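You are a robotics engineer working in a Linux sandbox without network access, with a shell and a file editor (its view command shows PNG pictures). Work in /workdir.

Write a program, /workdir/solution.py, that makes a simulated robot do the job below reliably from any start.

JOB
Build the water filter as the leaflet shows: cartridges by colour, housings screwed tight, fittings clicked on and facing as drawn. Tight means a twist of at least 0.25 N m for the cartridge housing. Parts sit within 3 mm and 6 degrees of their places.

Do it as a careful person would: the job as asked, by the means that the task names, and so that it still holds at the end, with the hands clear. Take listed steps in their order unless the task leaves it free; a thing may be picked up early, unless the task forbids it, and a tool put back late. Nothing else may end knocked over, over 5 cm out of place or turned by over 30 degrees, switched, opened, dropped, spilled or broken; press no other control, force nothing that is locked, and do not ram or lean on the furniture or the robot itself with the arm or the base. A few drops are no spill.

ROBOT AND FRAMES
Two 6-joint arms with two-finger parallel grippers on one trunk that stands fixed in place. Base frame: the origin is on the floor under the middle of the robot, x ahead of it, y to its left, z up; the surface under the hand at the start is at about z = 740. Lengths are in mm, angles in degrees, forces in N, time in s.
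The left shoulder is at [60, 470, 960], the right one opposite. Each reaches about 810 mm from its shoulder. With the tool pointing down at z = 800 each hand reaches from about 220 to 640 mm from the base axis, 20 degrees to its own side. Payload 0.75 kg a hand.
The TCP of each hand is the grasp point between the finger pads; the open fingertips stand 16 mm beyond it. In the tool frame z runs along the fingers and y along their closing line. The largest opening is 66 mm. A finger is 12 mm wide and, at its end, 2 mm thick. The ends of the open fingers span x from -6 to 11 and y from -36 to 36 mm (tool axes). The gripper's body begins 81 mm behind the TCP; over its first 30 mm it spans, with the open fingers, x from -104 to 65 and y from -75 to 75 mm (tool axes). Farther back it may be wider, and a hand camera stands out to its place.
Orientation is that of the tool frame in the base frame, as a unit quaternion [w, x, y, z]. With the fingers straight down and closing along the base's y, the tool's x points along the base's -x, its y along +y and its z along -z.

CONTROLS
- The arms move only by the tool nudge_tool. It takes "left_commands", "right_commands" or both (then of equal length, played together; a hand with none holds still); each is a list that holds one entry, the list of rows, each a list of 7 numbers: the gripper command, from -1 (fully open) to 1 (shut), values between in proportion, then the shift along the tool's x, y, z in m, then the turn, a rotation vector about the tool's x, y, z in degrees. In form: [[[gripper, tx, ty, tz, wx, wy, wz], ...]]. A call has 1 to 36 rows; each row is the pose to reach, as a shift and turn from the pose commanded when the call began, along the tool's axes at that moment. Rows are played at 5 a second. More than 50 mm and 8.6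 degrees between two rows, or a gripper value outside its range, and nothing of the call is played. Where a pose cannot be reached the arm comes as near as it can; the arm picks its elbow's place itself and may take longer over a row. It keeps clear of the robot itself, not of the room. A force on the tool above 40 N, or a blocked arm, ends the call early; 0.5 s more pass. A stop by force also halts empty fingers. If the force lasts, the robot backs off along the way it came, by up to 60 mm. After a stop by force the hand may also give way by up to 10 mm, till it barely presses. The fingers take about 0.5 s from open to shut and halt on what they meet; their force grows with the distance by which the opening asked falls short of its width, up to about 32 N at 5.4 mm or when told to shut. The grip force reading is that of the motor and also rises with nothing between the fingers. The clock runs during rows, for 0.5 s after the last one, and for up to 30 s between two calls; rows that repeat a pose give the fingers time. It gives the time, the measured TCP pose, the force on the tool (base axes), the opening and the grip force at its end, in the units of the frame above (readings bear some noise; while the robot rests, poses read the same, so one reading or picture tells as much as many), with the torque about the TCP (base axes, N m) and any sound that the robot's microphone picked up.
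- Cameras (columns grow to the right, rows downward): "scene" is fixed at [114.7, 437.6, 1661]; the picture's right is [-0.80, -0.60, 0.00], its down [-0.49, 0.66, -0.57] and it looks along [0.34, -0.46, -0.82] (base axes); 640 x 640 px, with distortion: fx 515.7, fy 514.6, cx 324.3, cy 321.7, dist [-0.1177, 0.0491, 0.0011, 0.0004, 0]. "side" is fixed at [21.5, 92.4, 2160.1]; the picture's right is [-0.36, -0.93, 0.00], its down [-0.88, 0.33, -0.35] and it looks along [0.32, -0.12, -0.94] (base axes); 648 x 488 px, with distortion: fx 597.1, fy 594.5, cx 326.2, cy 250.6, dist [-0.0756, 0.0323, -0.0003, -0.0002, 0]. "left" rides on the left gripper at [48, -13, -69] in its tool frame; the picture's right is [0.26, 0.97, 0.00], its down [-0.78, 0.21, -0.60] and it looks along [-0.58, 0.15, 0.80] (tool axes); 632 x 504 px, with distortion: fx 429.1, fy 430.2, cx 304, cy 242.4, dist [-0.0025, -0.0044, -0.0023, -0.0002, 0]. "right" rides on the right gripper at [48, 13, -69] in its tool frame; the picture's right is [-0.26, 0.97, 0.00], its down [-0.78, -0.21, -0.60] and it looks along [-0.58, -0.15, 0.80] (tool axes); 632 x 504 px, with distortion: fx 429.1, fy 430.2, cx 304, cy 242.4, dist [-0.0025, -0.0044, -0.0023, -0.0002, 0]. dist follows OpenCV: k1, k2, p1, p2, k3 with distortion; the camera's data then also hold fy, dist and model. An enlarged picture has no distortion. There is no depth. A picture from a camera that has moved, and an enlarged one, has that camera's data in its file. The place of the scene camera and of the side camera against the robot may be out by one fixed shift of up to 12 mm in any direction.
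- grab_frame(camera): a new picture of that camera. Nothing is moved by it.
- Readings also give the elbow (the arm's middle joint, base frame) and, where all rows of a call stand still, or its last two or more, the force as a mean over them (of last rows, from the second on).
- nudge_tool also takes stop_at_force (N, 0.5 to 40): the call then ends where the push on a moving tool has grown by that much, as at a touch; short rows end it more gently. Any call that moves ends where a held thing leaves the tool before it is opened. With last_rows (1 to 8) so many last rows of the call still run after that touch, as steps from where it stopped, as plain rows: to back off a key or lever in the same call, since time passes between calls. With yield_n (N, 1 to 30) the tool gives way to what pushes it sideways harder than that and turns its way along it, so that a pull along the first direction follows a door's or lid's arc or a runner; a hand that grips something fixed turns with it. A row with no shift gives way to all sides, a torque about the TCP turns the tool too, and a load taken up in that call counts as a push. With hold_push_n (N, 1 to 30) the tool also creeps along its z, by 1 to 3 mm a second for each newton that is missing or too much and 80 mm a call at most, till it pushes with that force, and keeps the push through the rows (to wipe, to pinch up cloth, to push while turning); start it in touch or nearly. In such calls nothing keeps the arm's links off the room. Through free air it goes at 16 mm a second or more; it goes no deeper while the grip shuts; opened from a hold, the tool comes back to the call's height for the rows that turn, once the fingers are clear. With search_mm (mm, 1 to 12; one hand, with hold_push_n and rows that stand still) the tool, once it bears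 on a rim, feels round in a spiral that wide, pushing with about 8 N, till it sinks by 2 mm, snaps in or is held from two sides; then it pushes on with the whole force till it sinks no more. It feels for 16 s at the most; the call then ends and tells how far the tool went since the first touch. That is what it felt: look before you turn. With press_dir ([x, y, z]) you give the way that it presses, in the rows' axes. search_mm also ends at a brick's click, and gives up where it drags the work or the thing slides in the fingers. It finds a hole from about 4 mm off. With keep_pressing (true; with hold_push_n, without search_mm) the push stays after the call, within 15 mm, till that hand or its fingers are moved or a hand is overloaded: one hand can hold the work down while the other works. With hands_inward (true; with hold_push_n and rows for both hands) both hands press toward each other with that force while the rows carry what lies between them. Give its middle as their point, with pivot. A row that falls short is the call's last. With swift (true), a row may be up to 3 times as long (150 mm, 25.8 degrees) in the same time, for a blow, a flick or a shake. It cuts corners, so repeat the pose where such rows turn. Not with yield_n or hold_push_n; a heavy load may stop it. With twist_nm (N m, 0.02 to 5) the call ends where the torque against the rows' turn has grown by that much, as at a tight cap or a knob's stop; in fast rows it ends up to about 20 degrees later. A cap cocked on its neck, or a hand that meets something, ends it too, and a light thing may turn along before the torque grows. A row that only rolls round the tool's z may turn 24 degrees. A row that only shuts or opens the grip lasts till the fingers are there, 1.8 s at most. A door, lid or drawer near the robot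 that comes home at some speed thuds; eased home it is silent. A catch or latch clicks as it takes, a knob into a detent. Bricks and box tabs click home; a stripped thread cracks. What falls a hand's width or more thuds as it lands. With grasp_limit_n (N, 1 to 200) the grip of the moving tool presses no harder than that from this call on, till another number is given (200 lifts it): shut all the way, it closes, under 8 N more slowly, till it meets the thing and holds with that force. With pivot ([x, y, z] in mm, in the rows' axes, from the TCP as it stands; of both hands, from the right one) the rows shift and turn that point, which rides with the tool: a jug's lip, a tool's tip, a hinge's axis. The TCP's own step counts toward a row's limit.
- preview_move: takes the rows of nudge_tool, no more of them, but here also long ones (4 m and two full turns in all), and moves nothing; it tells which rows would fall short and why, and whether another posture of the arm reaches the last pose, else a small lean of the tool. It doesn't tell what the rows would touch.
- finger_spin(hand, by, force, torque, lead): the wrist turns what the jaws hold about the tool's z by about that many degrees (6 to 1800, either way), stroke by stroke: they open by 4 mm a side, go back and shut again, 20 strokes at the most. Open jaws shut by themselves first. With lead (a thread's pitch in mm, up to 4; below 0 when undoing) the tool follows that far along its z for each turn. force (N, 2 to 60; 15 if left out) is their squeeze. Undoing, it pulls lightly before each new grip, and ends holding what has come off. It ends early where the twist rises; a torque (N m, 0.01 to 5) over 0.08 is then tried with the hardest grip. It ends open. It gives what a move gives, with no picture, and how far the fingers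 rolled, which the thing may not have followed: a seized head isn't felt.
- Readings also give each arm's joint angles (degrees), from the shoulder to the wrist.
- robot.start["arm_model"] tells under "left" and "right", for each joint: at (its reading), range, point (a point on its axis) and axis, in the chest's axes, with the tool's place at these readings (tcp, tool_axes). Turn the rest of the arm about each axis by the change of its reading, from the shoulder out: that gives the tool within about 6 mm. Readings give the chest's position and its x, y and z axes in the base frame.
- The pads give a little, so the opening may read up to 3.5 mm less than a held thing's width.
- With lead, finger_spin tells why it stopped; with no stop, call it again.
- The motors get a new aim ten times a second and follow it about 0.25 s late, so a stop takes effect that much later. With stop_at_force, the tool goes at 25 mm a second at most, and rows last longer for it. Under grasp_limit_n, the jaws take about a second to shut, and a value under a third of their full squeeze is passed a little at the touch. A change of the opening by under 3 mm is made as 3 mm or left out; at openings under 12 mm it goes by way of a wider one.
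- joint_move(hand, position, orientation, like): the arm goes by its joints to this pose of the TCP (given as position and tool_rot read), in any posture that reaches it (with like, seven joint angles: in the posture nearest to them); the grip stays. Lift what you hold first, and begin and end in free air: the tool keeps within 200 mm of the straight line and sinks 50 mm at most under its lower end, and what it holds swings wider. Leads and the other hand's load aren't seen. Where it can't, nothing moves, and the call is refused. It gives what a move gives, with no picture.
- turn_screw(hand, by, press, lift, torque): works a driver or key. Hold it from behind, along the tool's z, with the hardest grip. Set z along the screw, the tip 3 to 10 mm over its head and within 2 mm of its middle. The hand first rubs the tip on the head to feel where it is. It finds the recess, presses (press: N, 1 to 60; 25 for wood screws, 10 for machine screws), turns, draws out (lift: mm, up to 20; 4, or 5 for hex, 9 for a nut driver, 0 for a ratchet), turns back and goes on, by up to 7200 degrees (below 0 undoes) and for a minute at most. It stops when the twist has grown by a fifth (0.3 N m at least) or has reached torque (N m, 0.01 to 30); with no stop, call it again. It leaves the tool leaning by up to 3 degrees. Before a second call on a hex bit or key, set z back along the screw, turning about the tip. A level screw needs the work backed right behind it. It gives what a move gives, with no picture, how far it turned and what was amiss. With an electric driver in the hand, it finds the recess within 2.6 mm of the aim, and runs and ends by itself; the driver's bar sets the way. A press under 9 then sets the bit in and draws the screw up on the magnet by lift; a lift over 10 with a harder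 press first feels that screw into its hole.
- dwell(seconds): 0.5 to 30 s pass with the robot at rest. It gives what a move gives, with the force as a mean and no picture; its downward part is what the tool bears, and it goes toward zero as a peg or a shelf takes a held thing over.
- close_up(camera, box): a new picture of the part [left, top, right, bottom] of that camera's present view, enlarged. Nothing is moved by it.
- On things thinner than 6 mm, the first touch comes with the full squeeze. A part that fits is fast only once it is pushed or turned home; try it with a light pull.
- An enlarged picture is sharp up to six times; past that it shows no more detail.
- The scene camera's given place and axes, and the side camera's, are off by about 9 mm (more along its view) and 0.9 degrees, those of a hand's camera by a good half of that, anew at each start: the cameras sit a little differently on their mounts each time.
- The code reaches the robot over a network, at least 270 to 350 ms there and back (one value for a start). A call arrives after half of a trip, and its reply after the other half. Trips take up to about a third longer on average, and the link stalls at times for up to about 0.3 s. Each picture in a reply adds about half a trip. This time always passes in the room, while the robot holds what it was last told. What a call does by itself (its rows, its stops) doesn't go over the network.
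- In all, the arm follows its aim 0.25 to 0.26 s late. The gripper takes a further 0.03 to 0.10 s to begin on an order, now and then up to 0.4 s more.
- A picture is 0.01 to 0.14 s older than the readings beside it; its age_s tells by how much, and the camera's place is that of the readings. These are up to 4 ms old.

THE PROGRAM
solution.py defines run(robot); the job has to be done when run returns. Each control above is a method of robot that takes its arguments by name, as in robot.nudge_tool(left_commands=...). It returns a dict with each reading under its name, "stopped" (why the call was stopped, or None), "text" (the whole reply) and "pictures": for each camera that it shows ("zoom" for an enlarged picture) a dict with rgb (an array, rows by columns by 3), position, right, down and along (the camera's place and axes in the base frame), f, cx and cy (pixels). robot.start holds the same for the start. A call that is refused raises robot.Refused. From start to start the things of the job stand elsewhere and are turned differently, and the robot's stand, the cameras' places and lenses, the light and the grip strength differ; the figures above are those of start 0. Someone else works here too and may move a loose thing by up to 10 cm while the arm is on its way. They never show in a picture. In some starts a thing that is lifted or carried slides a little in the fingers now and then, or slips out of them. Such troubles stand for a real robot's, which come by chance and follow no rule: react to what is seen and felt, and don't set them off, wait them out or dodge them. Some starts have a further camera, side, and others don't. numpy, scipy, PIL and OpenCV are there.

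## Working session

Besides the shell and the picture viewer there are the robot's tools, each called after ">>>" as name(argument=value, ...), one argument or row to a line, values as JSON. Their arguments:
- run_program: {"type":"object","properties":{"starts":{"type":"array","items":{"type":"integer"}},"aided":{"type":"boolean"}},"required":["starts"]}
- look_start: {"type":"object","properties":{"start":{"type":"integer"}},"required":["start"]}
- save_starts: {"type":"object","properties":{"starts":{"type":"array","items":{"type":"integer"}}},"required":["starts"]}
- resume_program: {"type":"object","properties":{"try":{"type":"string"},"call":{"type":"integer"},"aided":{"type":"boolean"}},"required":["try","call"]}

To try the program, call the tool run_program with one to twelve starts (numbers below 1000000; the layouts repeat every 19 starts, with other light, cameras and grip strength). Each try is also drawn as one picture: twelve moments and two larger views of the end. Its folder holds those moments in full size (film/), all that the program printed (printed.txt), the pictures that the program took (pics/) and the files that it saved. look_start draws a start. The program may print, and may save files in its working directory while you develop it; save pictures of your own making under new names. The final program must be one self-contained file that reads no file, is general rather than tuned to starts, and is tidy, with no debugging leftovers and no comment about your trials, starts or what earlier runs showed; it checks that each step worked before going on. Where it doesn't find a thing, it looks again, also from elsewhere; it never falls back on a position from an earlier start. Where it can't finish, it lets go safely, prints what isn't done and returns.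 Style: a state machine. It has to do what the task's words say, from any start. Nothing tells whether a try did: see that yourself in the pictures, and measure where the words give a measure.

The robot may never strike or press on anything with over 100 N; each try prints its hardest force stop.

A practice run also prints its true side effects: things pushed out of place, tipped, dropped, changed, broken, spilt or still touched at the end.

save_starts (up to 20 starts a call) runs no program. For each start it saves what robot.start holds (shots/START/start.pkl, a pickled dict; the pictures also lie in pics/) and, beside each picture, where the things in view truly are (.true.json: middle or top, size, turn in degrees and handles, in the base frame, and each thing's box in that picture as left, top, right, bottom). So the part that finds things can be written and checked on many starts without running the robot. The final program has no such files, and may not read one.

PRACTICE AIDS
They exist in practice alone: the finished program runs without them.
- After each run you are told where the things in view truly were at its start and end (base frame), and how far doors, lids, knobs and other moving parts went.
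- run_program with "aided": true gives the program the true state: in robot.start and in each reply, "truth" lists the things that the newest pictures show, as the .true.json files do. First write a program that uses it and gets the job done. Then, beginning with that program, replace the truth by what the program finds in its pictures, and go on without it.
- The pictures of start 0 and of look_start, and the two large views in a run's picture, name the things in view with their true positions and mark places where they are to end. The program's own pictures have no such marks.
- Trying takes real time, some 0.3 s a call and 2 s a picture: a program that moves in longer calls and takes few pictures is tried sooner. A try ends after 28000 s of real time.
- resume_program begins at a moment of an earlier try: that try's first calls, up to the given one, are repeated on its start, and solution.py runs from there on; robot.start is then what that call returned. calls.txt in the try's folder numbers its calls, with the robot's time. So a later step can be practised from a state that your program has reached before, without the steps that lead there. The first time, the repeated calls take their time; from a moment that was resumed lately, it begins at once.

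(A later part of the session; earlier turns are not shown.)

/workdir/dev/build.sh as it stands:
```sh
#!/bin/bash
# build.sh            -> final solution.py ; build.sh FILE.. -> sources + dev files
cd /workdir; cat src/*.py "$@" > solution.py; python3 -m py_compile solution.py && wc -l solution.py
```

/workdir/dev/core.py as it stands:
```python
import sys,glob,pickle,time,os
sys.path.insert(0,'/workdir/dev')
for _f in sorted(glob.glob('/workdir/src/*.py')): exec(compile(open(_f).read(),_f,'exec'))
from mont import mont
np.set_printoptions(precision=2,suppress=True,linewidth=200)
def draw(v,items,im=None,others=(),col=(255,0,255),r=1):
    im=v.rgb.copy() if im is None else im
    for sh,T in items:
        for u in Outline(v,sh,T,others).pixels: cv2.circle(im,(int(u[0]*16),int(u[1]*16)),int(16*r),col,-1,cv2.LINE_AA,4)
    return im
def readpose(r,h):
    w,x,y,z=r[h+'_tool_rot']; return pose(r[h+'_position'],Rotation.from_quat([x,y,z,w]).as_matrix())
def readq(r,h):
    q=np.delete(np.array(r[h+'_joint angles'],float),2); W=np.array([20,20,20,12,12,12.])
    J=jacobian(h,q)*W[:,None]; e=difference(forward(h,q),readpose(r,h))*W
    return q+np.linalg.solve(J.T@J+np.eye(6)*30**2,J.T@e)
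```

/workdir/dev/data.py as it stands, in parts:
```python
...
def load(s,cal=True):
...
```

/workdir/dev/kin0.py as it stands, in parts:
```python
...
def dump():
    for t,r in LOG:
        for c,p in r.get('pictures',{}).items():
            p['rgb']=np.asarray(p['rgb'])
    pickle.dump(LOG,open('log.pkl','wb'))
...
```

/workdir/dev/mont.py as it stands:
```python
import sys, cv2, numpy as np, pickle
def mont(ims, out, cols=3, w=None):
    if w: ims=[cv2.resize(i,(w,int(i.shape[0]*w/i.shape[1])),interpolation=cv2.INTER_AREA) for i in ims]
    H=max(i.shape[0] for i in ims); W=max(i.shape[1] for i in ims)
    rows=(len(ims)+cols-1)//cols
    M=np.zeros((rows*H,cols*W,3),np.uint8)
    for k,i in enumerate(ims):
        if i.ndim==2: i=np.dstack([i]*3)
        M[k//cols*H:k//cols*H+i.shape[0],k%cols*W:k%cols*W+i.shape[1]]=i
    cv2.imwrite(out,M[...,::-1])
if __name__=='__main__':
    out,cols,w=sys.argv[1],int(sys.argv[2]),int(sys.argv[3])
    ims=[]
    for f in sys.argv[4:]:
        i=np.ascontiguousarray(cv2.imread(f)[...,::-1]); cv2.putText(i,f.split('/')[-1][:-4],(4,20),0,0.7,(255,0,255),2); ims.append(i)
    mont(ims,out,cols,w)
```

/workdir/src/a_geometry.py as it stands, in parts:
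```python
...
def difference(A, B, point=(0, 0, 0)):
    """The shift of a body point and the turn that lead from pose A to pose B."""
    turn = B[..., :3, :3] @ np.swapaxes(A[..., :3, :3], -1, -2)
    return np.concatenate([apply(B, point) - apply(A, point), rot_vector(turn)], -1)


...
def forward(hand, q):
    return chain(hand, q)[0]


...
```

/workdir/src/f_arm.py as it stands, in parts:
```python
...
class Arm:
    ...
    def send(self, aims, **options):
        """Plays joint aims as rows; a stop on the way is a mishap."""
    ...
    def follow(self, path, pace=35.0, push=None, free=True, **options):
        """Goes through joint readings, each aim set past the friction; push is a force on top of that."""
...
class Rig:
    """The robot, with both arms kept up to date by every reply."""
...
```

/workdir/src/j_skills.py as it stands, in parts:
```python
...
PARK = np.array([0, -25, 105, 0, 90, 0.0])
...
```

```bash
cd /workdir/dev; python3 - <<'EOF'
from core import *
np.set_printoptions(precision=2,suppress=True,linewidth=220,formatter={'float':lambda x:f'{x:5.2f}'})
out=pickle.load(open(sorted(glob.glob('../runs/*/fr.pkl'))[-1],'rb'))
for tag,aim,q,F,M in out:
    if tag!='back': print(f'{tag:5}',aim-q,*difference(forward('left',aim),forward('left',q)).round(1))
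EOF
```

```text
fast  [ 0.11 -0.16 -0.98  0.13  0.31  0.28] 1.1 1.4 -8.7 0.8 0.3 0.0
fast  [ 0.19  0.41 -1.57 -0.18  1.10  0.48] 1.1 2.1 -4.7 0.1 -0.1 0.1
fast  [-0.00  0.46 -1.45  0.45  0.93  0.10] 0.4 1.9 -4.0 0.4 -0.3 0.2
fast  [-0.09  0.41 -1.61  0.26  0.96  0.31] -0.7 1.0 -5.6 0.5 -0.2 -0.0
fast  [ 0.08 -1.02  0.39  0.14  0.16  0.10] 3.5 -1.6 -8.3 0.5 0.2 0.1
fast  [ 0.15 -1.05 -0.66  0.03  0.72  0.50] 3.9 -0.9 -15.3 0.9 0.4 0.0
fast  [-0.04 -0.14 -1.00  0.33  0.87  0.20] 1.3 0.0 -7.4 0.5 -0.1 0.1
fast  [ 0.30 -0.27 -0.39 -0.17  0.41  0.48] 3.1 1.3 -5.0 0.2 0.0 0.1
hold  [ 0.17 -0.73  0.01  0.03  0.19  0.19] 3.2 -0.2 -7.8 0.5 0.2 0.1
hold  [ 0.15  0.08 -1.19 -0.07  0.68  0.30] 1.1 1.5 -6.5 0.4 0.2 0.1
hold  [ 0.10  0.22 -2.47 -0.26  0.99  0.30] -0.7 2.1 -14.0 0.8 0.9 0.1
hold  [ 0.31 -0.38 -0.54 -0.06  0.41  0.50] 3.5 1.6 -7.5 0.5 0.1 0.1
hold  [ 0.18 -0.53 -0.48 -0.06  0.50  0.30] 2.9 0.2 -8.4 0.4 0.2 0.1
hold  [-0.11 -0.63 -0.14  0.24  0.43 -0.20] 1.4 -1.9 -7.3 0.3 0.2 0.2
hold  [ 0.07 -0.23 -0.83  0.24  0.83  0.29] 2.3 0.3 -7.2 0.4 -0.2 0.1
hold  [ 0.28 -0.93  0.63  0.13 -0.00  0.40] 4.9 0.0 -5.8 0.5 -0.1 0.0
slow  [ 0.12 -0.43 -0.52  0.03  0.45  0.10] 2.3 0.2 -7.8 0.4 0.3 0.2
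slow  [ 0.23 -0.27 -0.76 -0.17  0.32  0.49] 2.0 1.3 -8.1 0.6 0.3 -0.0
slow  [ 0.19 -0.37 -0.89 -0.26  0.47  0.60] 1.8 0.7 -9.7 0.6 0.4 -0.1
slow  [ 0.15 -0.33 -0.58 -0.17  0.39  0.29] 1.7 0.3 -7.1 0.4 0.3 0.0
slow  [ 0.03 -0.14 -1.10  0.15  0.78 -0.10] 1.2 0.4 -8.3 0.4 0.3 0.3
slow  [ 0.10 -0.05 -0.91 -0.06  0.98  0.20] 1.9 0.3 -5.1 0.0 -0.1 0.2
slow  [ 0.23 -0.24 -0.98 -0.15  0.41  0.40] 1.9 1.5 -9.2 0.6 0.4 0.1
slow  [-0.14 -0.39 -0.49  0.34  0.68 -0.19] 1.1 -1.5 -6.8 0.3 0.1 0.2
rest  [-0.16 -0.46 -0.51  0.34  0.77 -0.19] 1.2 -1.8 -7.5 0.3 0.1 0.2
rest  [-0.16 -0.48 -0.54  0.33  0.75 -0.20] 1.1 -1.8 -8.0 0.3 0.1 0.2
rest  [-0.17 -0.42 -0.68  0.35  0.69 -0.20] 0.6 -1.6 -8.5 0.4 0.2 0.2
rest  [-0.18 -0.43 -0.71  0.35  0.67 -0.20] 0.5 -1.6 -8.9 0.5 0.2 0.2
rest  [-0.18 -0.51 -0.66  0.35  0.70 -0.20] 0.8 -1.8 -9.4 0.5 0.3 0.2
rest  [-0.18 -0.52 -0.69  0.35  0.69 -0.20] 0.7 -1.8 -9.7 0.5 0.3 0.2
tiny  [-0.19 -0.69 -0.62  0.47  0.15 -0.37] 0.2 -1.3 -12.6 1.0 0.7 0.2
tiny  [-0.17 -0.72 -0.50  0.51  0.18 -0.33] 0.6 -1.3 -12.0 1.0 0.6 0.2
tiny  [-0.15 -0.70 -0.42  0.27  0.26 -0.28] 0.6 -1.7 -10.8 0.7 0.6 0.1
tiny  [-0.12 -0.67 -0.49  0.29  0.27 -0.24] 0.8 -1.3 -10.9 0.7 0.6 0.2
tiny  [-0.10 -0.62 -0.59  0.33  0.38 -0.21] 0.9 -1.1 -10.9 0.7 0.5 0.2
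tiny  [-0.06 -0.55 -0.81  0.19  0.57 -0.16] 1.1 -0.9 -11.2 0.6 0.6 0.2
tiny  [-0.04 -0.56 -0.82  0.13  0.58 -0.12] 1.2 -0.8 -11.3 0.6 0.6 0.2
tiny  [-0.03 -0.50 -1.25  0.16  1.00 -0.08] 1.5 -0.6 -13.0 0.6 0.5 0.3
tiny  [ 0.08 -0.43 -1.27 -0.41  0.71  0.46] 0.7 -0.2 -12.6 0.6 0.7 -0.1
tiny  [ 0.11 -0.42 -1.14 -0.36  0.73  0.50] 1.2 -0.1 -11.6 0.5 0.6 -0.1
small [ 0.17 -0.32 -0.99 -0.07  0.28  0.40] 1.3 1.5 -10.6 0.8 0.5 -0.0
small [ 0.11 -0.30 -1.02  0.04  0.56  0.19] 1.4 0.9 -9.9 0.6 0.4 0.1
small [ 0.14 -0.44 -0.81  0.06  0.58  0.11] 2.2 0.8 -9.8 0.6 0.4 0.2
small [ 0.18 -0.71 -0.63 -0.07  0.24  0.19] 2.1 0.8 -12.2 0.8 0.7 0.1
small [ 0.12 -0.56 -0.37  0.24  0.32  0.10] 2.4 0.6 -8.6 0.6 0.2 0.2
small [ 0.10 -0.33 -0.97  0.14  0.90  0.19] 2.2 0.8 -9.1 0.5 0.1 0.2
small [ 0.15 -0.63 -0.76  0.05  0.22  0.21] 1.5 1.3 -12.4 0.9 0.7 0.1
small [ 0.13 -0.53 -0.58  0.12  0.10  0.09] 1.3 1.3 -10.2 0.8 0.6 0.1
small [ 0.15 -0.45 -0.75  0.02  0.53  0.19] 1.9 1.1 -9.6 0.6 0.4 0.2
small [ 0.13 -0.22 -1.38 -0.18  0.99  0.30] 1.1 1.3 -10.4 0.4 0.4 0.2
fast  [ 0.29 -0.30 -0.46 -0.08  0.43  0.49] 1.3 2.1 -4.8 0.3 0.1 -0.0
fast  [ 0.42 -0.36  0.20 -0.08 -0.08  0.49] 3.0 1.5 -1.7 0.2 0.0 -0.0
fast  [ 0.15 -0.29  0.29  0.10 -0.31  0.19] 1.3 0.6 -1.0 0.3 0.1 -0.1
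fast  [ 0.19 -0.38  0.11 -0.08  0.03  0.49] 1.6 0.4 -2.3 0.2 0.0 -0.2
fast  [ 0.18 -0.23  0.20  0.41 -0.19  0.09] 2.0 1.4 -1.1 0.4 -0.1 -0.1
fast  [ 0.12 -0.20 -0.20  0.32  0.31  0.29] 1.5 1.4 -2.7 0.4 -0.3 -0.2
fast  [ 0.51 -0.03 -0.37  0.09  0.12  0.69] 2.4 3.9 -2.5 0.4 -0.1 -0.1
fast  [ 0.34  0.07  0.03  0.09 -0.38  0.28] 1.3 2.6 0.2 0.3 0.0 -0.0
hold  [ 0.42  0.01 -0.50 -0.37 -0.00  0.69] 0.3 3.2 -2.8 0.2 0.3 -0.1
hold  [ 0.49 -0.13  0.31 -0.09 -0.48  0.69] 2.7 2.3 0.4 0.2 -0.0 -0.2
hold  [ 0.17 -0.05 -0.30 -0.09 -0.11  0.29] -0.4 2.0 -2.4 0.3 0.3 -0.1
hold  [ 0.17 -0.19 -0.05  0.31  0.02 -0.00] 1.5 1.6 -2.0 0.4 -0.1 0.1
hold  [ 0.03 -0.42  0.31  0.22 -0.39 -0.02] 0.6 0.2 -2.1 0.5 0.2 -0.1
hold  [-0.12  0.04 -0.21  0.42 -0.09 -0.02] -1.0 1.1 -1.4 0.5 -0.1 -0.3
hold  [ 0.43 -0.12 -0.17 -0.17 -0.38  0.39] 0.8 3.2 -2.4 0.4 0.4 0.0
hold  [ 0.28  0.07 -0.06  0.12 -0.26  0.19] 1.0 2.4 -0.2 0.3 0.0 0.0
slow  [ 0.15 -0.13  0.22  0.22 -0.28 -0.10] 1.3 1.0 -0.2 0.2 0.0 0.1
slow  [ 0.19 -0.28  0.12 -0.09 -0.20  0.18] 1.0 0.8 -1.7 0.2 0.2 0.0
slow  [ 0.20 -0.14  0.13 -0.08 -0.56  0.19] 0.1 1.5 -1.0 0.3 0.4 -0.1
slow  [ 0.15 -0.02 -0.04  0.29 -0.32  0.37] 0.4 2.1 -1.0 0.5 -0.1 -0.3
slow  [ 0.38 -0.04 -0.04 -0.18 -0.21  0.59] 1.4 2.2 -0.7 0.1 0.1 -0.1
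slow  [ 0.38 -0.22  0.26  0.00 -0.16  0.28] 2.9 1.4 -0.3 0.1 -0.0 0.1
slow  [ 0.29 -0.30  0.36  0.22 -0.61  0.48] 1.8 1.9 -1.1 0.6 0.1 -0.4
slow  [ 0.20 -0.11 -0.11  0.12 -0.61  0.09] -0.5 2.8 -2.4 0.6 0.5 -0.1
rest  [ 0.19 -0.13 -0.15  0.12 -0.57  0.10] -0.6 2.8 -2.8 0.6 0.5 -0.1
rest  [ 0.21 -0.13 -0.21  0.11 -0.59  0.08] -0.8 3.1 -3.2 0.7 0.6 -0.0
rest  [ 0.20 -0.16 -0.22  0.11 -0.60  0.08] -0.9 3.1 -3.5 0.7 0.6 -0.1
rest  [ 0.19 -0.16 -0.26  0.10 -0.56  0.08] -1.0 3.1 -3.7 0.7 0.6 -0.1
rest  [ 0.20 -0.18 -0.28  0.11 -0.56  0.08] -1.0 3.2 -4.0 0.8 0.6 -0.0
rest  [ 0.20 -0.22 -0.27  0.11 -0.57  0.08] -1.0 3.2 -4.3 0.8 0.7 -0.1
tiny  [ 0.21 -0.18 -0.24  0.15 -0.53  0.12] -0.7 3.2 -3.7 0.7 0.5 -0.1
tiny  [ 0.21 -0.15 -0.24  0.18 -0.51  0.16] -0.6 3.2 -3.5 0.7 0.5 -0.1
tiny  [ 0.20 -0.21 -0.20  0.22 -0.50  0.20] -0.4 3.0 -3.7 0.8 0.4 -0.2
tiny  [ 0.24 -0.21 -0.16  0.17 -0.44  0.25] 0.1 2.9 -3.3 0.7 0.4 -0.1
tiny  [ 0.21 -0.18 -0.10  0.22 -0.40  0.28] 0.3 2.6 -2.7 0.6 0.2 -0.2
tiny  [ 0.22 -0.19 -0.07 -0.03 -0.39  0.14] 0.0 2.1 -2.4 0.4 0.4 0.0
tiny  [ 0.23 -0.16 -0.05  0.01 -0.36  0.18] 0.4 2.0 -2.0 0.4 0.3 -0.0
tiny  [ 0.24 -0.10 -0.05  0.02 -0.28  0.20] 0.6 1.9 -1.5 0.3 0.2 -0.0
tiny  [ 0.24 -0.24 -0.00  0.06 -0.63  0.15] -0.1 2.5 -2.8 0.6 0.5 -0.1
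tiny  [ 0.25 -0.19  0.03  0.09 -0.59  0.17] 0.2 2.4 -2.1 0.6 0.4 -0.1
small [ 0.36 -0.08  0.21 -0.09 -0.57  0.39] 1.3 2.0 0.1 0.2 0.2 -0.1
small [ 0.47 -0.05  0.21 -0.20 -0.82  0.58] 1.1 2.8 0.1 0.3 0.4 -0.2
small [ 0.28  0.16 -0.20  0.01 -0.47  0.19] -0.2 3.1 -0.5 0.3 0.3 -0.0
small [ 0.42  0.24 -0.30 -0.17 -0.27  0.38] 0.5 3.4 -0.1 0.1 0.2 0.1
small [ 0.45  0.02 -0.18  0.10 -0.48  0.38] 1.0 4.0 -1.4 0.5 0.3 -0.1
small [ 0.43  0.15 -0.15  0.02 -0.32  0.58] 1.3 3.3 -0.0 0.2 0.0 -0.2
small [ 0.18  0.05  0.03  0.23 -0.17 -0.21] 1.2 1.6 0.3 0.2 -0.0 0.2
small [ 0.28  0.17 -0.09  0.11 -0.19 -0.01] 1.1 2.3 0.5 0.1 0.0 0.2
small [ 0.36  0.22 -0.22  0.12 -0.12  0.19] 1.3 3.0 0.2 0.2 -0.1 0.1
small [ 0.27  0.14 -0.19  0.02 -0.07  0.19] 0.8 2.2 -0.0 0.1 0.0 0.1
```

```bash
cd /workdir; cat > dev/x2.py <<'EOF'
import pickle
def run(robot):
    rig=Rig(robot); a=rig.arms['left']; out=[]
    rig.arms['right'].follow([PARK])
    def go(tag,aims): a.send([(a.aim+aims[0])/2]*int(abs(a.aim-aims[0]).max()>1)+list(aims)); out.append((tag,a.aim.copy(),a.q.copy(),a.force,a.torque))
    a.follow([np.array([45,30,52,15,50,60.])])
    for tag,d,n in (('q6 .2',[0,0,0,0,0,.2],16),('q6 1',[0,0,0,0,0,1],10),('q6 4',[0,0,0,0,0,-4],8),('q1 .03',[.03,0,0,0,0,0],24),('q1 .08',[.08,0,0,0,0,0],20),('q1 .2',[.2,0,0,0,0,0],14),('q1 .5',[.5,0,0,0,0,0],10)):
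        for i in range(n): go(tag,[a.aim+d]*2)
    pickle.dump(out,open('fr.pkl','wb'))
EOF
dev/build.sh dev/x2.py
```

```text
2039 solution.py
```

>>> run_program(
  starts=[37],
)

```text
start 37: the program ran to its end; ended at 136 s after 104 calls; force stops 0; side effects: none; picture: runs/028_start37/film.png
truly, at the start (base frame, mm): water filter base middle [481.0, 4.0, 770.0], turned -84.0 degrees; housing seal middle [529.0, 389.0, 766.0], turned -90.0 degrees; sediment cartridge middle [293.0, 110.0, 782.0], turned 53.0 degrees; cartridge plug middle [373.0, 48.0, 750.0], turned -120.0 degrees; housing seal middle [529.0, 321.0, 766.0], turned -90.0 degrees; carbon cartridge middle [361.0, 224.0, 782.0], turned -124.0 degrees; cartridge plug middle [299.0, 207.0, 750.0], turned -179.0 degrees; housing seal middle [529.0, 253.0, 766.0], turned -90.0 degrees; resin cartridge middle [379.0, 294.0, 782.0], turned 167.0 degrees; cartridge plug middle [612.0, 282.0, 750.0], turned -63.0 degrees; inlet strainer middle [599.0, 357.0, 748.0], turned -54.0 degrees; chrome collar middle [356.0, -451.0, 744.0], turned 141.0 degrees; chrome collar middle [428.0, -232.0, 744.0], turned 70.0 degrees; cartridge housing middle [624.0, -247.0, 768.0], turned 97.0 degrees; cartridge housing middle [621.0, -435.0, 768.0], turned -159.0 degrees; cartridge housing middle [538.0, -260.0, 796.0], turned -113.0 degrees
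truly, at the end (base frame, mm): water filter base middle [481.0, 4.0, 770.0], turned -84.0 degrees; housing seal middle [529.0, 389.0, 766.0], turned -90.0 degrees; sediment cartridge middle [293.0, 110.0, 782.0], turned 53.0 degrees; cartridge plug middle [373.0, 48.0, 750.0], turned -120.0 degrees; housing seal middle [529.0, 321.0, 766.0], turned -90.0 degrees; carbon cartridge middle [361.0, 224.0, 782.0], turned -124.0 degrees; cartridge plug middle [299.0, 207.0, 750.0], turned -179.0 degrees; housing seal middle [529.0, 253.0, 766.0], turned -90.0 degrees; resin cartridge middle [379.0, 294.0, 782.0], turned 167.0 degrees; cartridge plug middle [612.0, 282.0, 750.0], turned -63.0 degrees; inlet strainer middle [599.0, 357.0, 748.0], turned -54.0 degrees; chrome collar middle [356.0, -451.0, 744.0], turned 141.0 degrees; chrome collar middle [428.0, -232.0, 744.0], turned 70.0 degrees; cartridge housing middle [624.0, -247.0, 768.0], turned 97.0 degrees; cartridge housing middle [621.0, -435.0, 768.0], turned -159.0 degrees; cartridge housing middle [538.0, -260.0, 796.0], turned -113.0 degrees
```

```bash
cd /workdir/dev; python3 - <<'EOF'
from core import *
np.set_printoptions(precision=2,suppress=True,linewidth=220,formatter={'float':lambda x:f'{x:5.2f}'})
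out=pickle.load(open(sorted(glob.glob('../runs/*/fr.pkl'))[-1],'rb'))
for tag,aim,q,F,M in out: print(f'{tag:6}',aim-q,*F.round(0).astype(int))
EOF
```

```text
q6 .2  [ 0.24 -0.64 -0.30  0.04 -0.62  0.19] -2 3 -1
q6 .2  [ 0.20 -0.69 -0.44  0.04 -0.19  0.40] 1 -2 3
q6 .2  [ 0.18 -0.71 -0.64 -0.38  0.22  0.58] 4 -4 2
q6 .2  [ 0.17 -0.72 -0.68 -0.38  0.20  0.78] 1 -1 1
q6 .2  [ 0.10 -0.75 -0.68  0.05  0.00  0.01] -3 4 -2
q6 .2  [ 0.09 -0.75 -0.67  0.05  0.02  0.21] -4 4 -2
q6 .2  [ 0.06 -0.72 -0.68 -0.17 -0.00  0.39] -2 3 -1
q6 .2  [ 0.06 -0.72 -0.68 -0.17 -0.00  0.59] -3 3 -1
q6 .2  [ 0.06 -0.77 -0.61 -0.17 -0.01  0.19] 3 -2 2
q6 .2  [ 0.04 -0.74 -0.66 -0.07  0.02  0.20] -4 4 -2
q6 .2  [ 0.03 -0.75 -0.66 -0.07  0.03  0.40] -3 3 -1
q6 .2  [ 0.02 -0.79 -0.59 -0.06  0.07 -0.01] 0 1 2
q6 .2  [ 0.01 -0.80 -0.59 -0.06  0.08  0.19] 0 0 0
q6 .2  [-0.01 -0.80 -0.67 -0.07  0.10  0.40] 0 1 0
q6 .2  [-0.02 -0.81 -0.68 -0.06  0.19 -0.10] 0 1 1
q6 .2  [-0.02 -0.82 -0.69 -0.06  0.19  0.10] -1 0 2
q6 1   [-0.03 -0.84 -0.71 -0.06  0.28 -0.00] 2 -2 2
q6 1   [-0.03 -0.85 -0.72 -0.07  0.28  0.39] 1 -3 2
q6 1   [-0.01 -0.84 -0.77 -0.37  0.41  0.78] 0 2 -1
q6 1   [-0.03 -0.90 -0.89 -0.17  0.38  0.19] 4 -3 2
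q6 1   [-0.03 -0.88 -0.95 -0.18  0.40  0.48] 5 -4 4
q6 1   [-0.03 -0.86 -1.02  0.05  0.37 -0.20] -2 3 -2
q6 1   [-0.03 -0.85 -1.01  0.13  0.28  0.09] -3 4 -2
q6 1   [-0.01 -0.86 -0.55 -0.05 -0.17  0.21] -7 8 -5
q6 1   [-0.01 -0.88 -0.47 -0.05 -0.19  0.10] -5 5 -2
q6 1   [ 0.00 -0.91 -0.39 -0.06 -0.22 -0.01] -5 5 -2
q6 4   [-0.02 -0.90 -0.59  0.03 -0.02 -0.40] -5 5 -3
q6 4   [-0.02 -0.93 -0.52 -0.17 -0.05 -0.01] -6 6 -3
q6 4   [-0.01 -0.95 -0.50 -0.16  0.09 -0.10] 2 -1 2
q6 4   [-0.01 -0.94 -0.66 -0.07  0.12 -0.01] 4 -3 2
q6 4   [-0.01 -0.94 -0.69  0.04  0.10 -0.40] -6 7 -4
q6 4   [-0.01 -1.02 -0.61 -0.16  0.45 -0.31] 4 -4 3
q6 4   [-0.02 -0.94 -0.70 -0.06  0.08  0.10] -2 2 -1
q6 4   [-0.03 -0.98 -0.68  0.23  0.01 -0.41] -5 5 -3
q1 .03 [ 0.00 -0.98 -0.64  0.22  0.01 -0.42] -4 4 -2
q1 .03 [ 0.03 -1.00 -0.58  0.22 -0.01 -0.42] -4 4 -2
q1 .03 [ 0.01 -1.01 -0.55  0.24  0.02 -0.40] -4 4 -2
q1 .03 [ 0.00 -1.04 -0.48  0.24 -0.01 -0.40] -1 1 0
q1 .03 [ 0.03 -1.06 -0.46  0.23  0.01 -0.40] 2 -1 2
q1 .03 [ 0.04 -1.06 -0.48  0.32  0.01 -0.42] 2 0 0
q1 .03 [ 0.07 -1.02 -0.56 -0.06 -0.06  0.09] 1 0 1
q1 .03 [ 0.10 -0.99 -0.61 -0.07 -0.04  0.09] -4 5 -4
q1 .03 [ 0.05 -1.09 -0.58 -0.07  0.02  0.09] 3 -2 2
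q1 .03 [ 0.08 -1.09 -0.60 -0.07  0.01  0.09] -1 1 0
q1 .03 [ 0.02 -1.08 -0.59 -0.05 -0.03 -0.00] 2 -1 2
q1 .03 [ 0.04 -1.05 -0.67 -0.06 -0.09  0.01] -4 4 -3
q1 .03 [ 0.08 -1.08 -0.60 -0.06 -0.14  0.00] 1 0 0
q1 .03 [ 0.11 -1.12 -0.61 -0.06 -0.05  0.01] 4 -2 2
q1 .03 [ 0.07 -1.08 -0.69  0.05  0.01 -0.00] -2 4 -2
q1 .03 [ 0.10 -1.11 -0.64  0.04  0.03 -0.00] 4 -4 3
q1 .03 [-0.05 -1.10 -0.66  0.23  0.00 -0.29] -4 4 -2
q1 .03 [-0.06 -1.10 -0.63  0.24  0.03 -0.30] -2 3 -1
q1 .03 [-0.04 -1.10 -0.62  0.24  0.04 -0.30] -2 2 -1
q1 .03 [-0.04 -1.11 -0.58  0.24 -0.01 -0.30] 0 0 1
q1 .03 [-0.09 -1.09 -0.63  0.35  0.04 -0.49] -4 5 -3
q1 .03 [-0.06 -1.09 -0.60  0.34  0.06 -0.50] -5 4 -2
q1 .03 [-0.06 -1.11 -0.56  0.03  0.11 -0.10] -6 4 -2
q1 .03 [-0.03 -1.13 -0.50  0.04  0.08 -0.10] -5 4 -2
q1 .08 [-0.01 -1.14 -0.45  0.14  0.04 -0.20] -3 4 -2
q1 .08 [-0.11 -1.19 -0.34  0.33  0.05 -0.40] -1 2 0
q1 .08 [-0.07 -1.21 -0.34  0.34  0.03 -0.40] 3 -3 2
q1 .08 [-0.01 -1.22 -0.36  0.04  0.01  0.01] 3 -2 3
q1 .08 [ 0.03 -1.20 -0.46  0.14  0.11 -0.00] 2 -2 2
q1 .08 [ 0.01 -1.16 -0.51  0.24  0.14 -0.11] 3 -2 2
q1 .08 [ 0.00 -1.19 -0.54  0.34  0.22 -0.31] 0 1 0
q1 .08 [ 0.01 -1.18 -0.57  0.13  0.19 -0.00] -1 1 0
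q1 .08 [ 0.03 -1.17 -0.56  0.13  0.19 -0.01] 1 0 0
q1 .08 [ 0.10 -1.17 -0.57  0.14  0.18  0.01] -1 3 -2
q1 .08 [ 0.07 -1.21 -0.50  0.14  0.17  0.01] 1 0 0
q1 .08 [ 0.01 -1.19 -0.56  0.24  0.21 -0.10] -1 0 -1
q1 .08 [-0.06 -1.19 -0.56  0.34  0.20 -0.30] 1 0 1
q1 .08 [-0.01 -1.19 -0.56  0.42  0.19 -0.31] 2 -1 1
q1 .08 [-0.07 -1.19 -0.58  0.53  0.18 -0.42] 4 -4 3
q1 .08 [ 0.00 -1.22 -1.49 -0.17  0.98  0.30] 6 -7 3
q1 .08 [ 0.04 -1.22 -1.51 -0.18  0.97  0.29] 5 -4 2
q1 .08 [ 0.04 -1.21 -1.55 -0.18  1.02  0.30] 4 -4 3
q1 .08 [ 0.01 -1.23 -1.58 -0.08  1.10  0.20] 5 -4 2
q1 .08 [ 0.01 -1.21 -1.59  0.03  1.08  0.10] 2 -2 0
q1 .2  [ 0.17 -1.17 -1.65 -0.27  1.10  0.20] -1 2 0
q1 .2  [ 0.08 -1.18 -1.60 -0.27  1.06  0.20] 0 0 0
q1 .2  [ 0.01 -1.15 -1.61  0.03  1.08 -0.11] -1 1 -2
q1 .2  [ 0.08 -1.11 -0.86  0.03 -0.10 -0.09] -6 7 -5
q1 .2  [ 0.07 -1.13 -0.76  0.21 -0.09 -0.22] -3 3 -3
q1 .2  [ 0.18 -1.16 -0.68 -0.17 -0.09  0.10] -1 1 0
q1 .2  [ 0.12 -1.17 -0.68 -0.06 -0.08 -0.01] -1 2 -1
q1 .2  [-0.01 -1.11 -0.68  0.32 -0.11 -0.42] -4 5 -3
q1 .2  [ 0.19 -1.15 -0.61 -0.08  0.08  0.08] 3 -2 2
q1 .2  [ 0.08 -1.19 -0.86 -0.06  0.49  0.00] 5 -6 4
q1 .2  [ 0.29 -1.15 -0.93 -0.18  0.26  0.29] 1 -2 1
q1 .2  [ 0.19 -1.15 -0.95 -0.17  0.24  0.19] -1 2 -1
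q1 .2  [ 0.20 -1.22 -1.07 -0.37  0.49  0.40] 6 -7 3
q1 .2  [ 0.19 -1.16 -1.18 -0.37  0.51  0.40] 0 2 0
q1 .5  [ 0.27 -1.22 -1.25 -0.36  0.83  0.29] 5 -6 4
q1 .5  [ 0.20 -1.13 -1.38 -0.27  0.40  0.20] -4 3 -2
q1 .5  [ 0.22 -1.17 -1.27 -0.27  0.43  0.19] 2 -2 1
q1 .5  [ 0.11 -1.17 -1.26 -0.17  0.44  0.10] 2 -3 1
q1 .5  [ 0.15 -1.14 -1.26 -0.18  0.42  0.19] 1 0 0
q1 .5  [ 0.19 -1.11 -1.26 -0.17  0.41  0.20] 0 0 -1
q1 .5  [ 0.11 -1.13 -1.26 -0.16  0.51  0.20] 2 -3 1
q1 .5  [ 0.13 -1.16 -1.24 -0.16  0.54  0.21] 4 -5 2
q1 .5  [ 0.18 -1.13 -1.38 -0.18  0.69  0.29] 6 -6 3
q1 .5  [ 0.06 -1.14 -1.39  0.03  0.69  0.20] 5 -6 4
```

```bash
cd /workdir && wc -l src/*.py dev/*.py && cat dev/build.sh && cat dev/cfg.json
```

```text
   166 src/a_geometry.py
   236 src/b_shapes.py
   158 src/c_parts.py
   161 src/d_vision.py
   173 src/e_search.py
   184 src/f_arm.py
    92 src/g_calibration.py
   136 src/h_world.py
   208 src/i_planner.py
   296 src/j_skills.py
   220 src/k_job.py
    29 dev/cal1.py
    29 dev/col.py
    16 dev/core.py
    26 dev/data.py
    23 dev/e1.py
    20 dev/e2.py
    20 dev/e3.py
    40 dev/e4.py
    15 dev/e5.py
    29 dev/e6.py
    36 dev/errfit.py
    10 dev/errs.py
    67 dev/fitbase.py
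    50 dev/fitparts.py
    14 dev/fr.py
   133 dev/h.py
    49 dev/kin0.py
  1029 dev/last_solution.py
    16 dev/mont.py
    10 dev/ortho.py
     3 dev/sub.py
    27 dev/surv.py
     8 dev/t.py
    17 dev/t2.py
     9 dev/t3.py
    36 dev/t4.py
    78 dev/vis0.py
   121 dev/x0.py
    19 dev/x1.py
     9 dev/x2.py
  4018 total
#!/bin/bash
# build.sh            -> final solution.py ; build.sh FILE.. -> sources + dev files
cd /workdir; cat src/*.py "$@" > solution.py; python3 -m py_compile solution.py && wc -l solution.py
{"kinds":["sediment","carbon","resin"],"mishaps":3}
```

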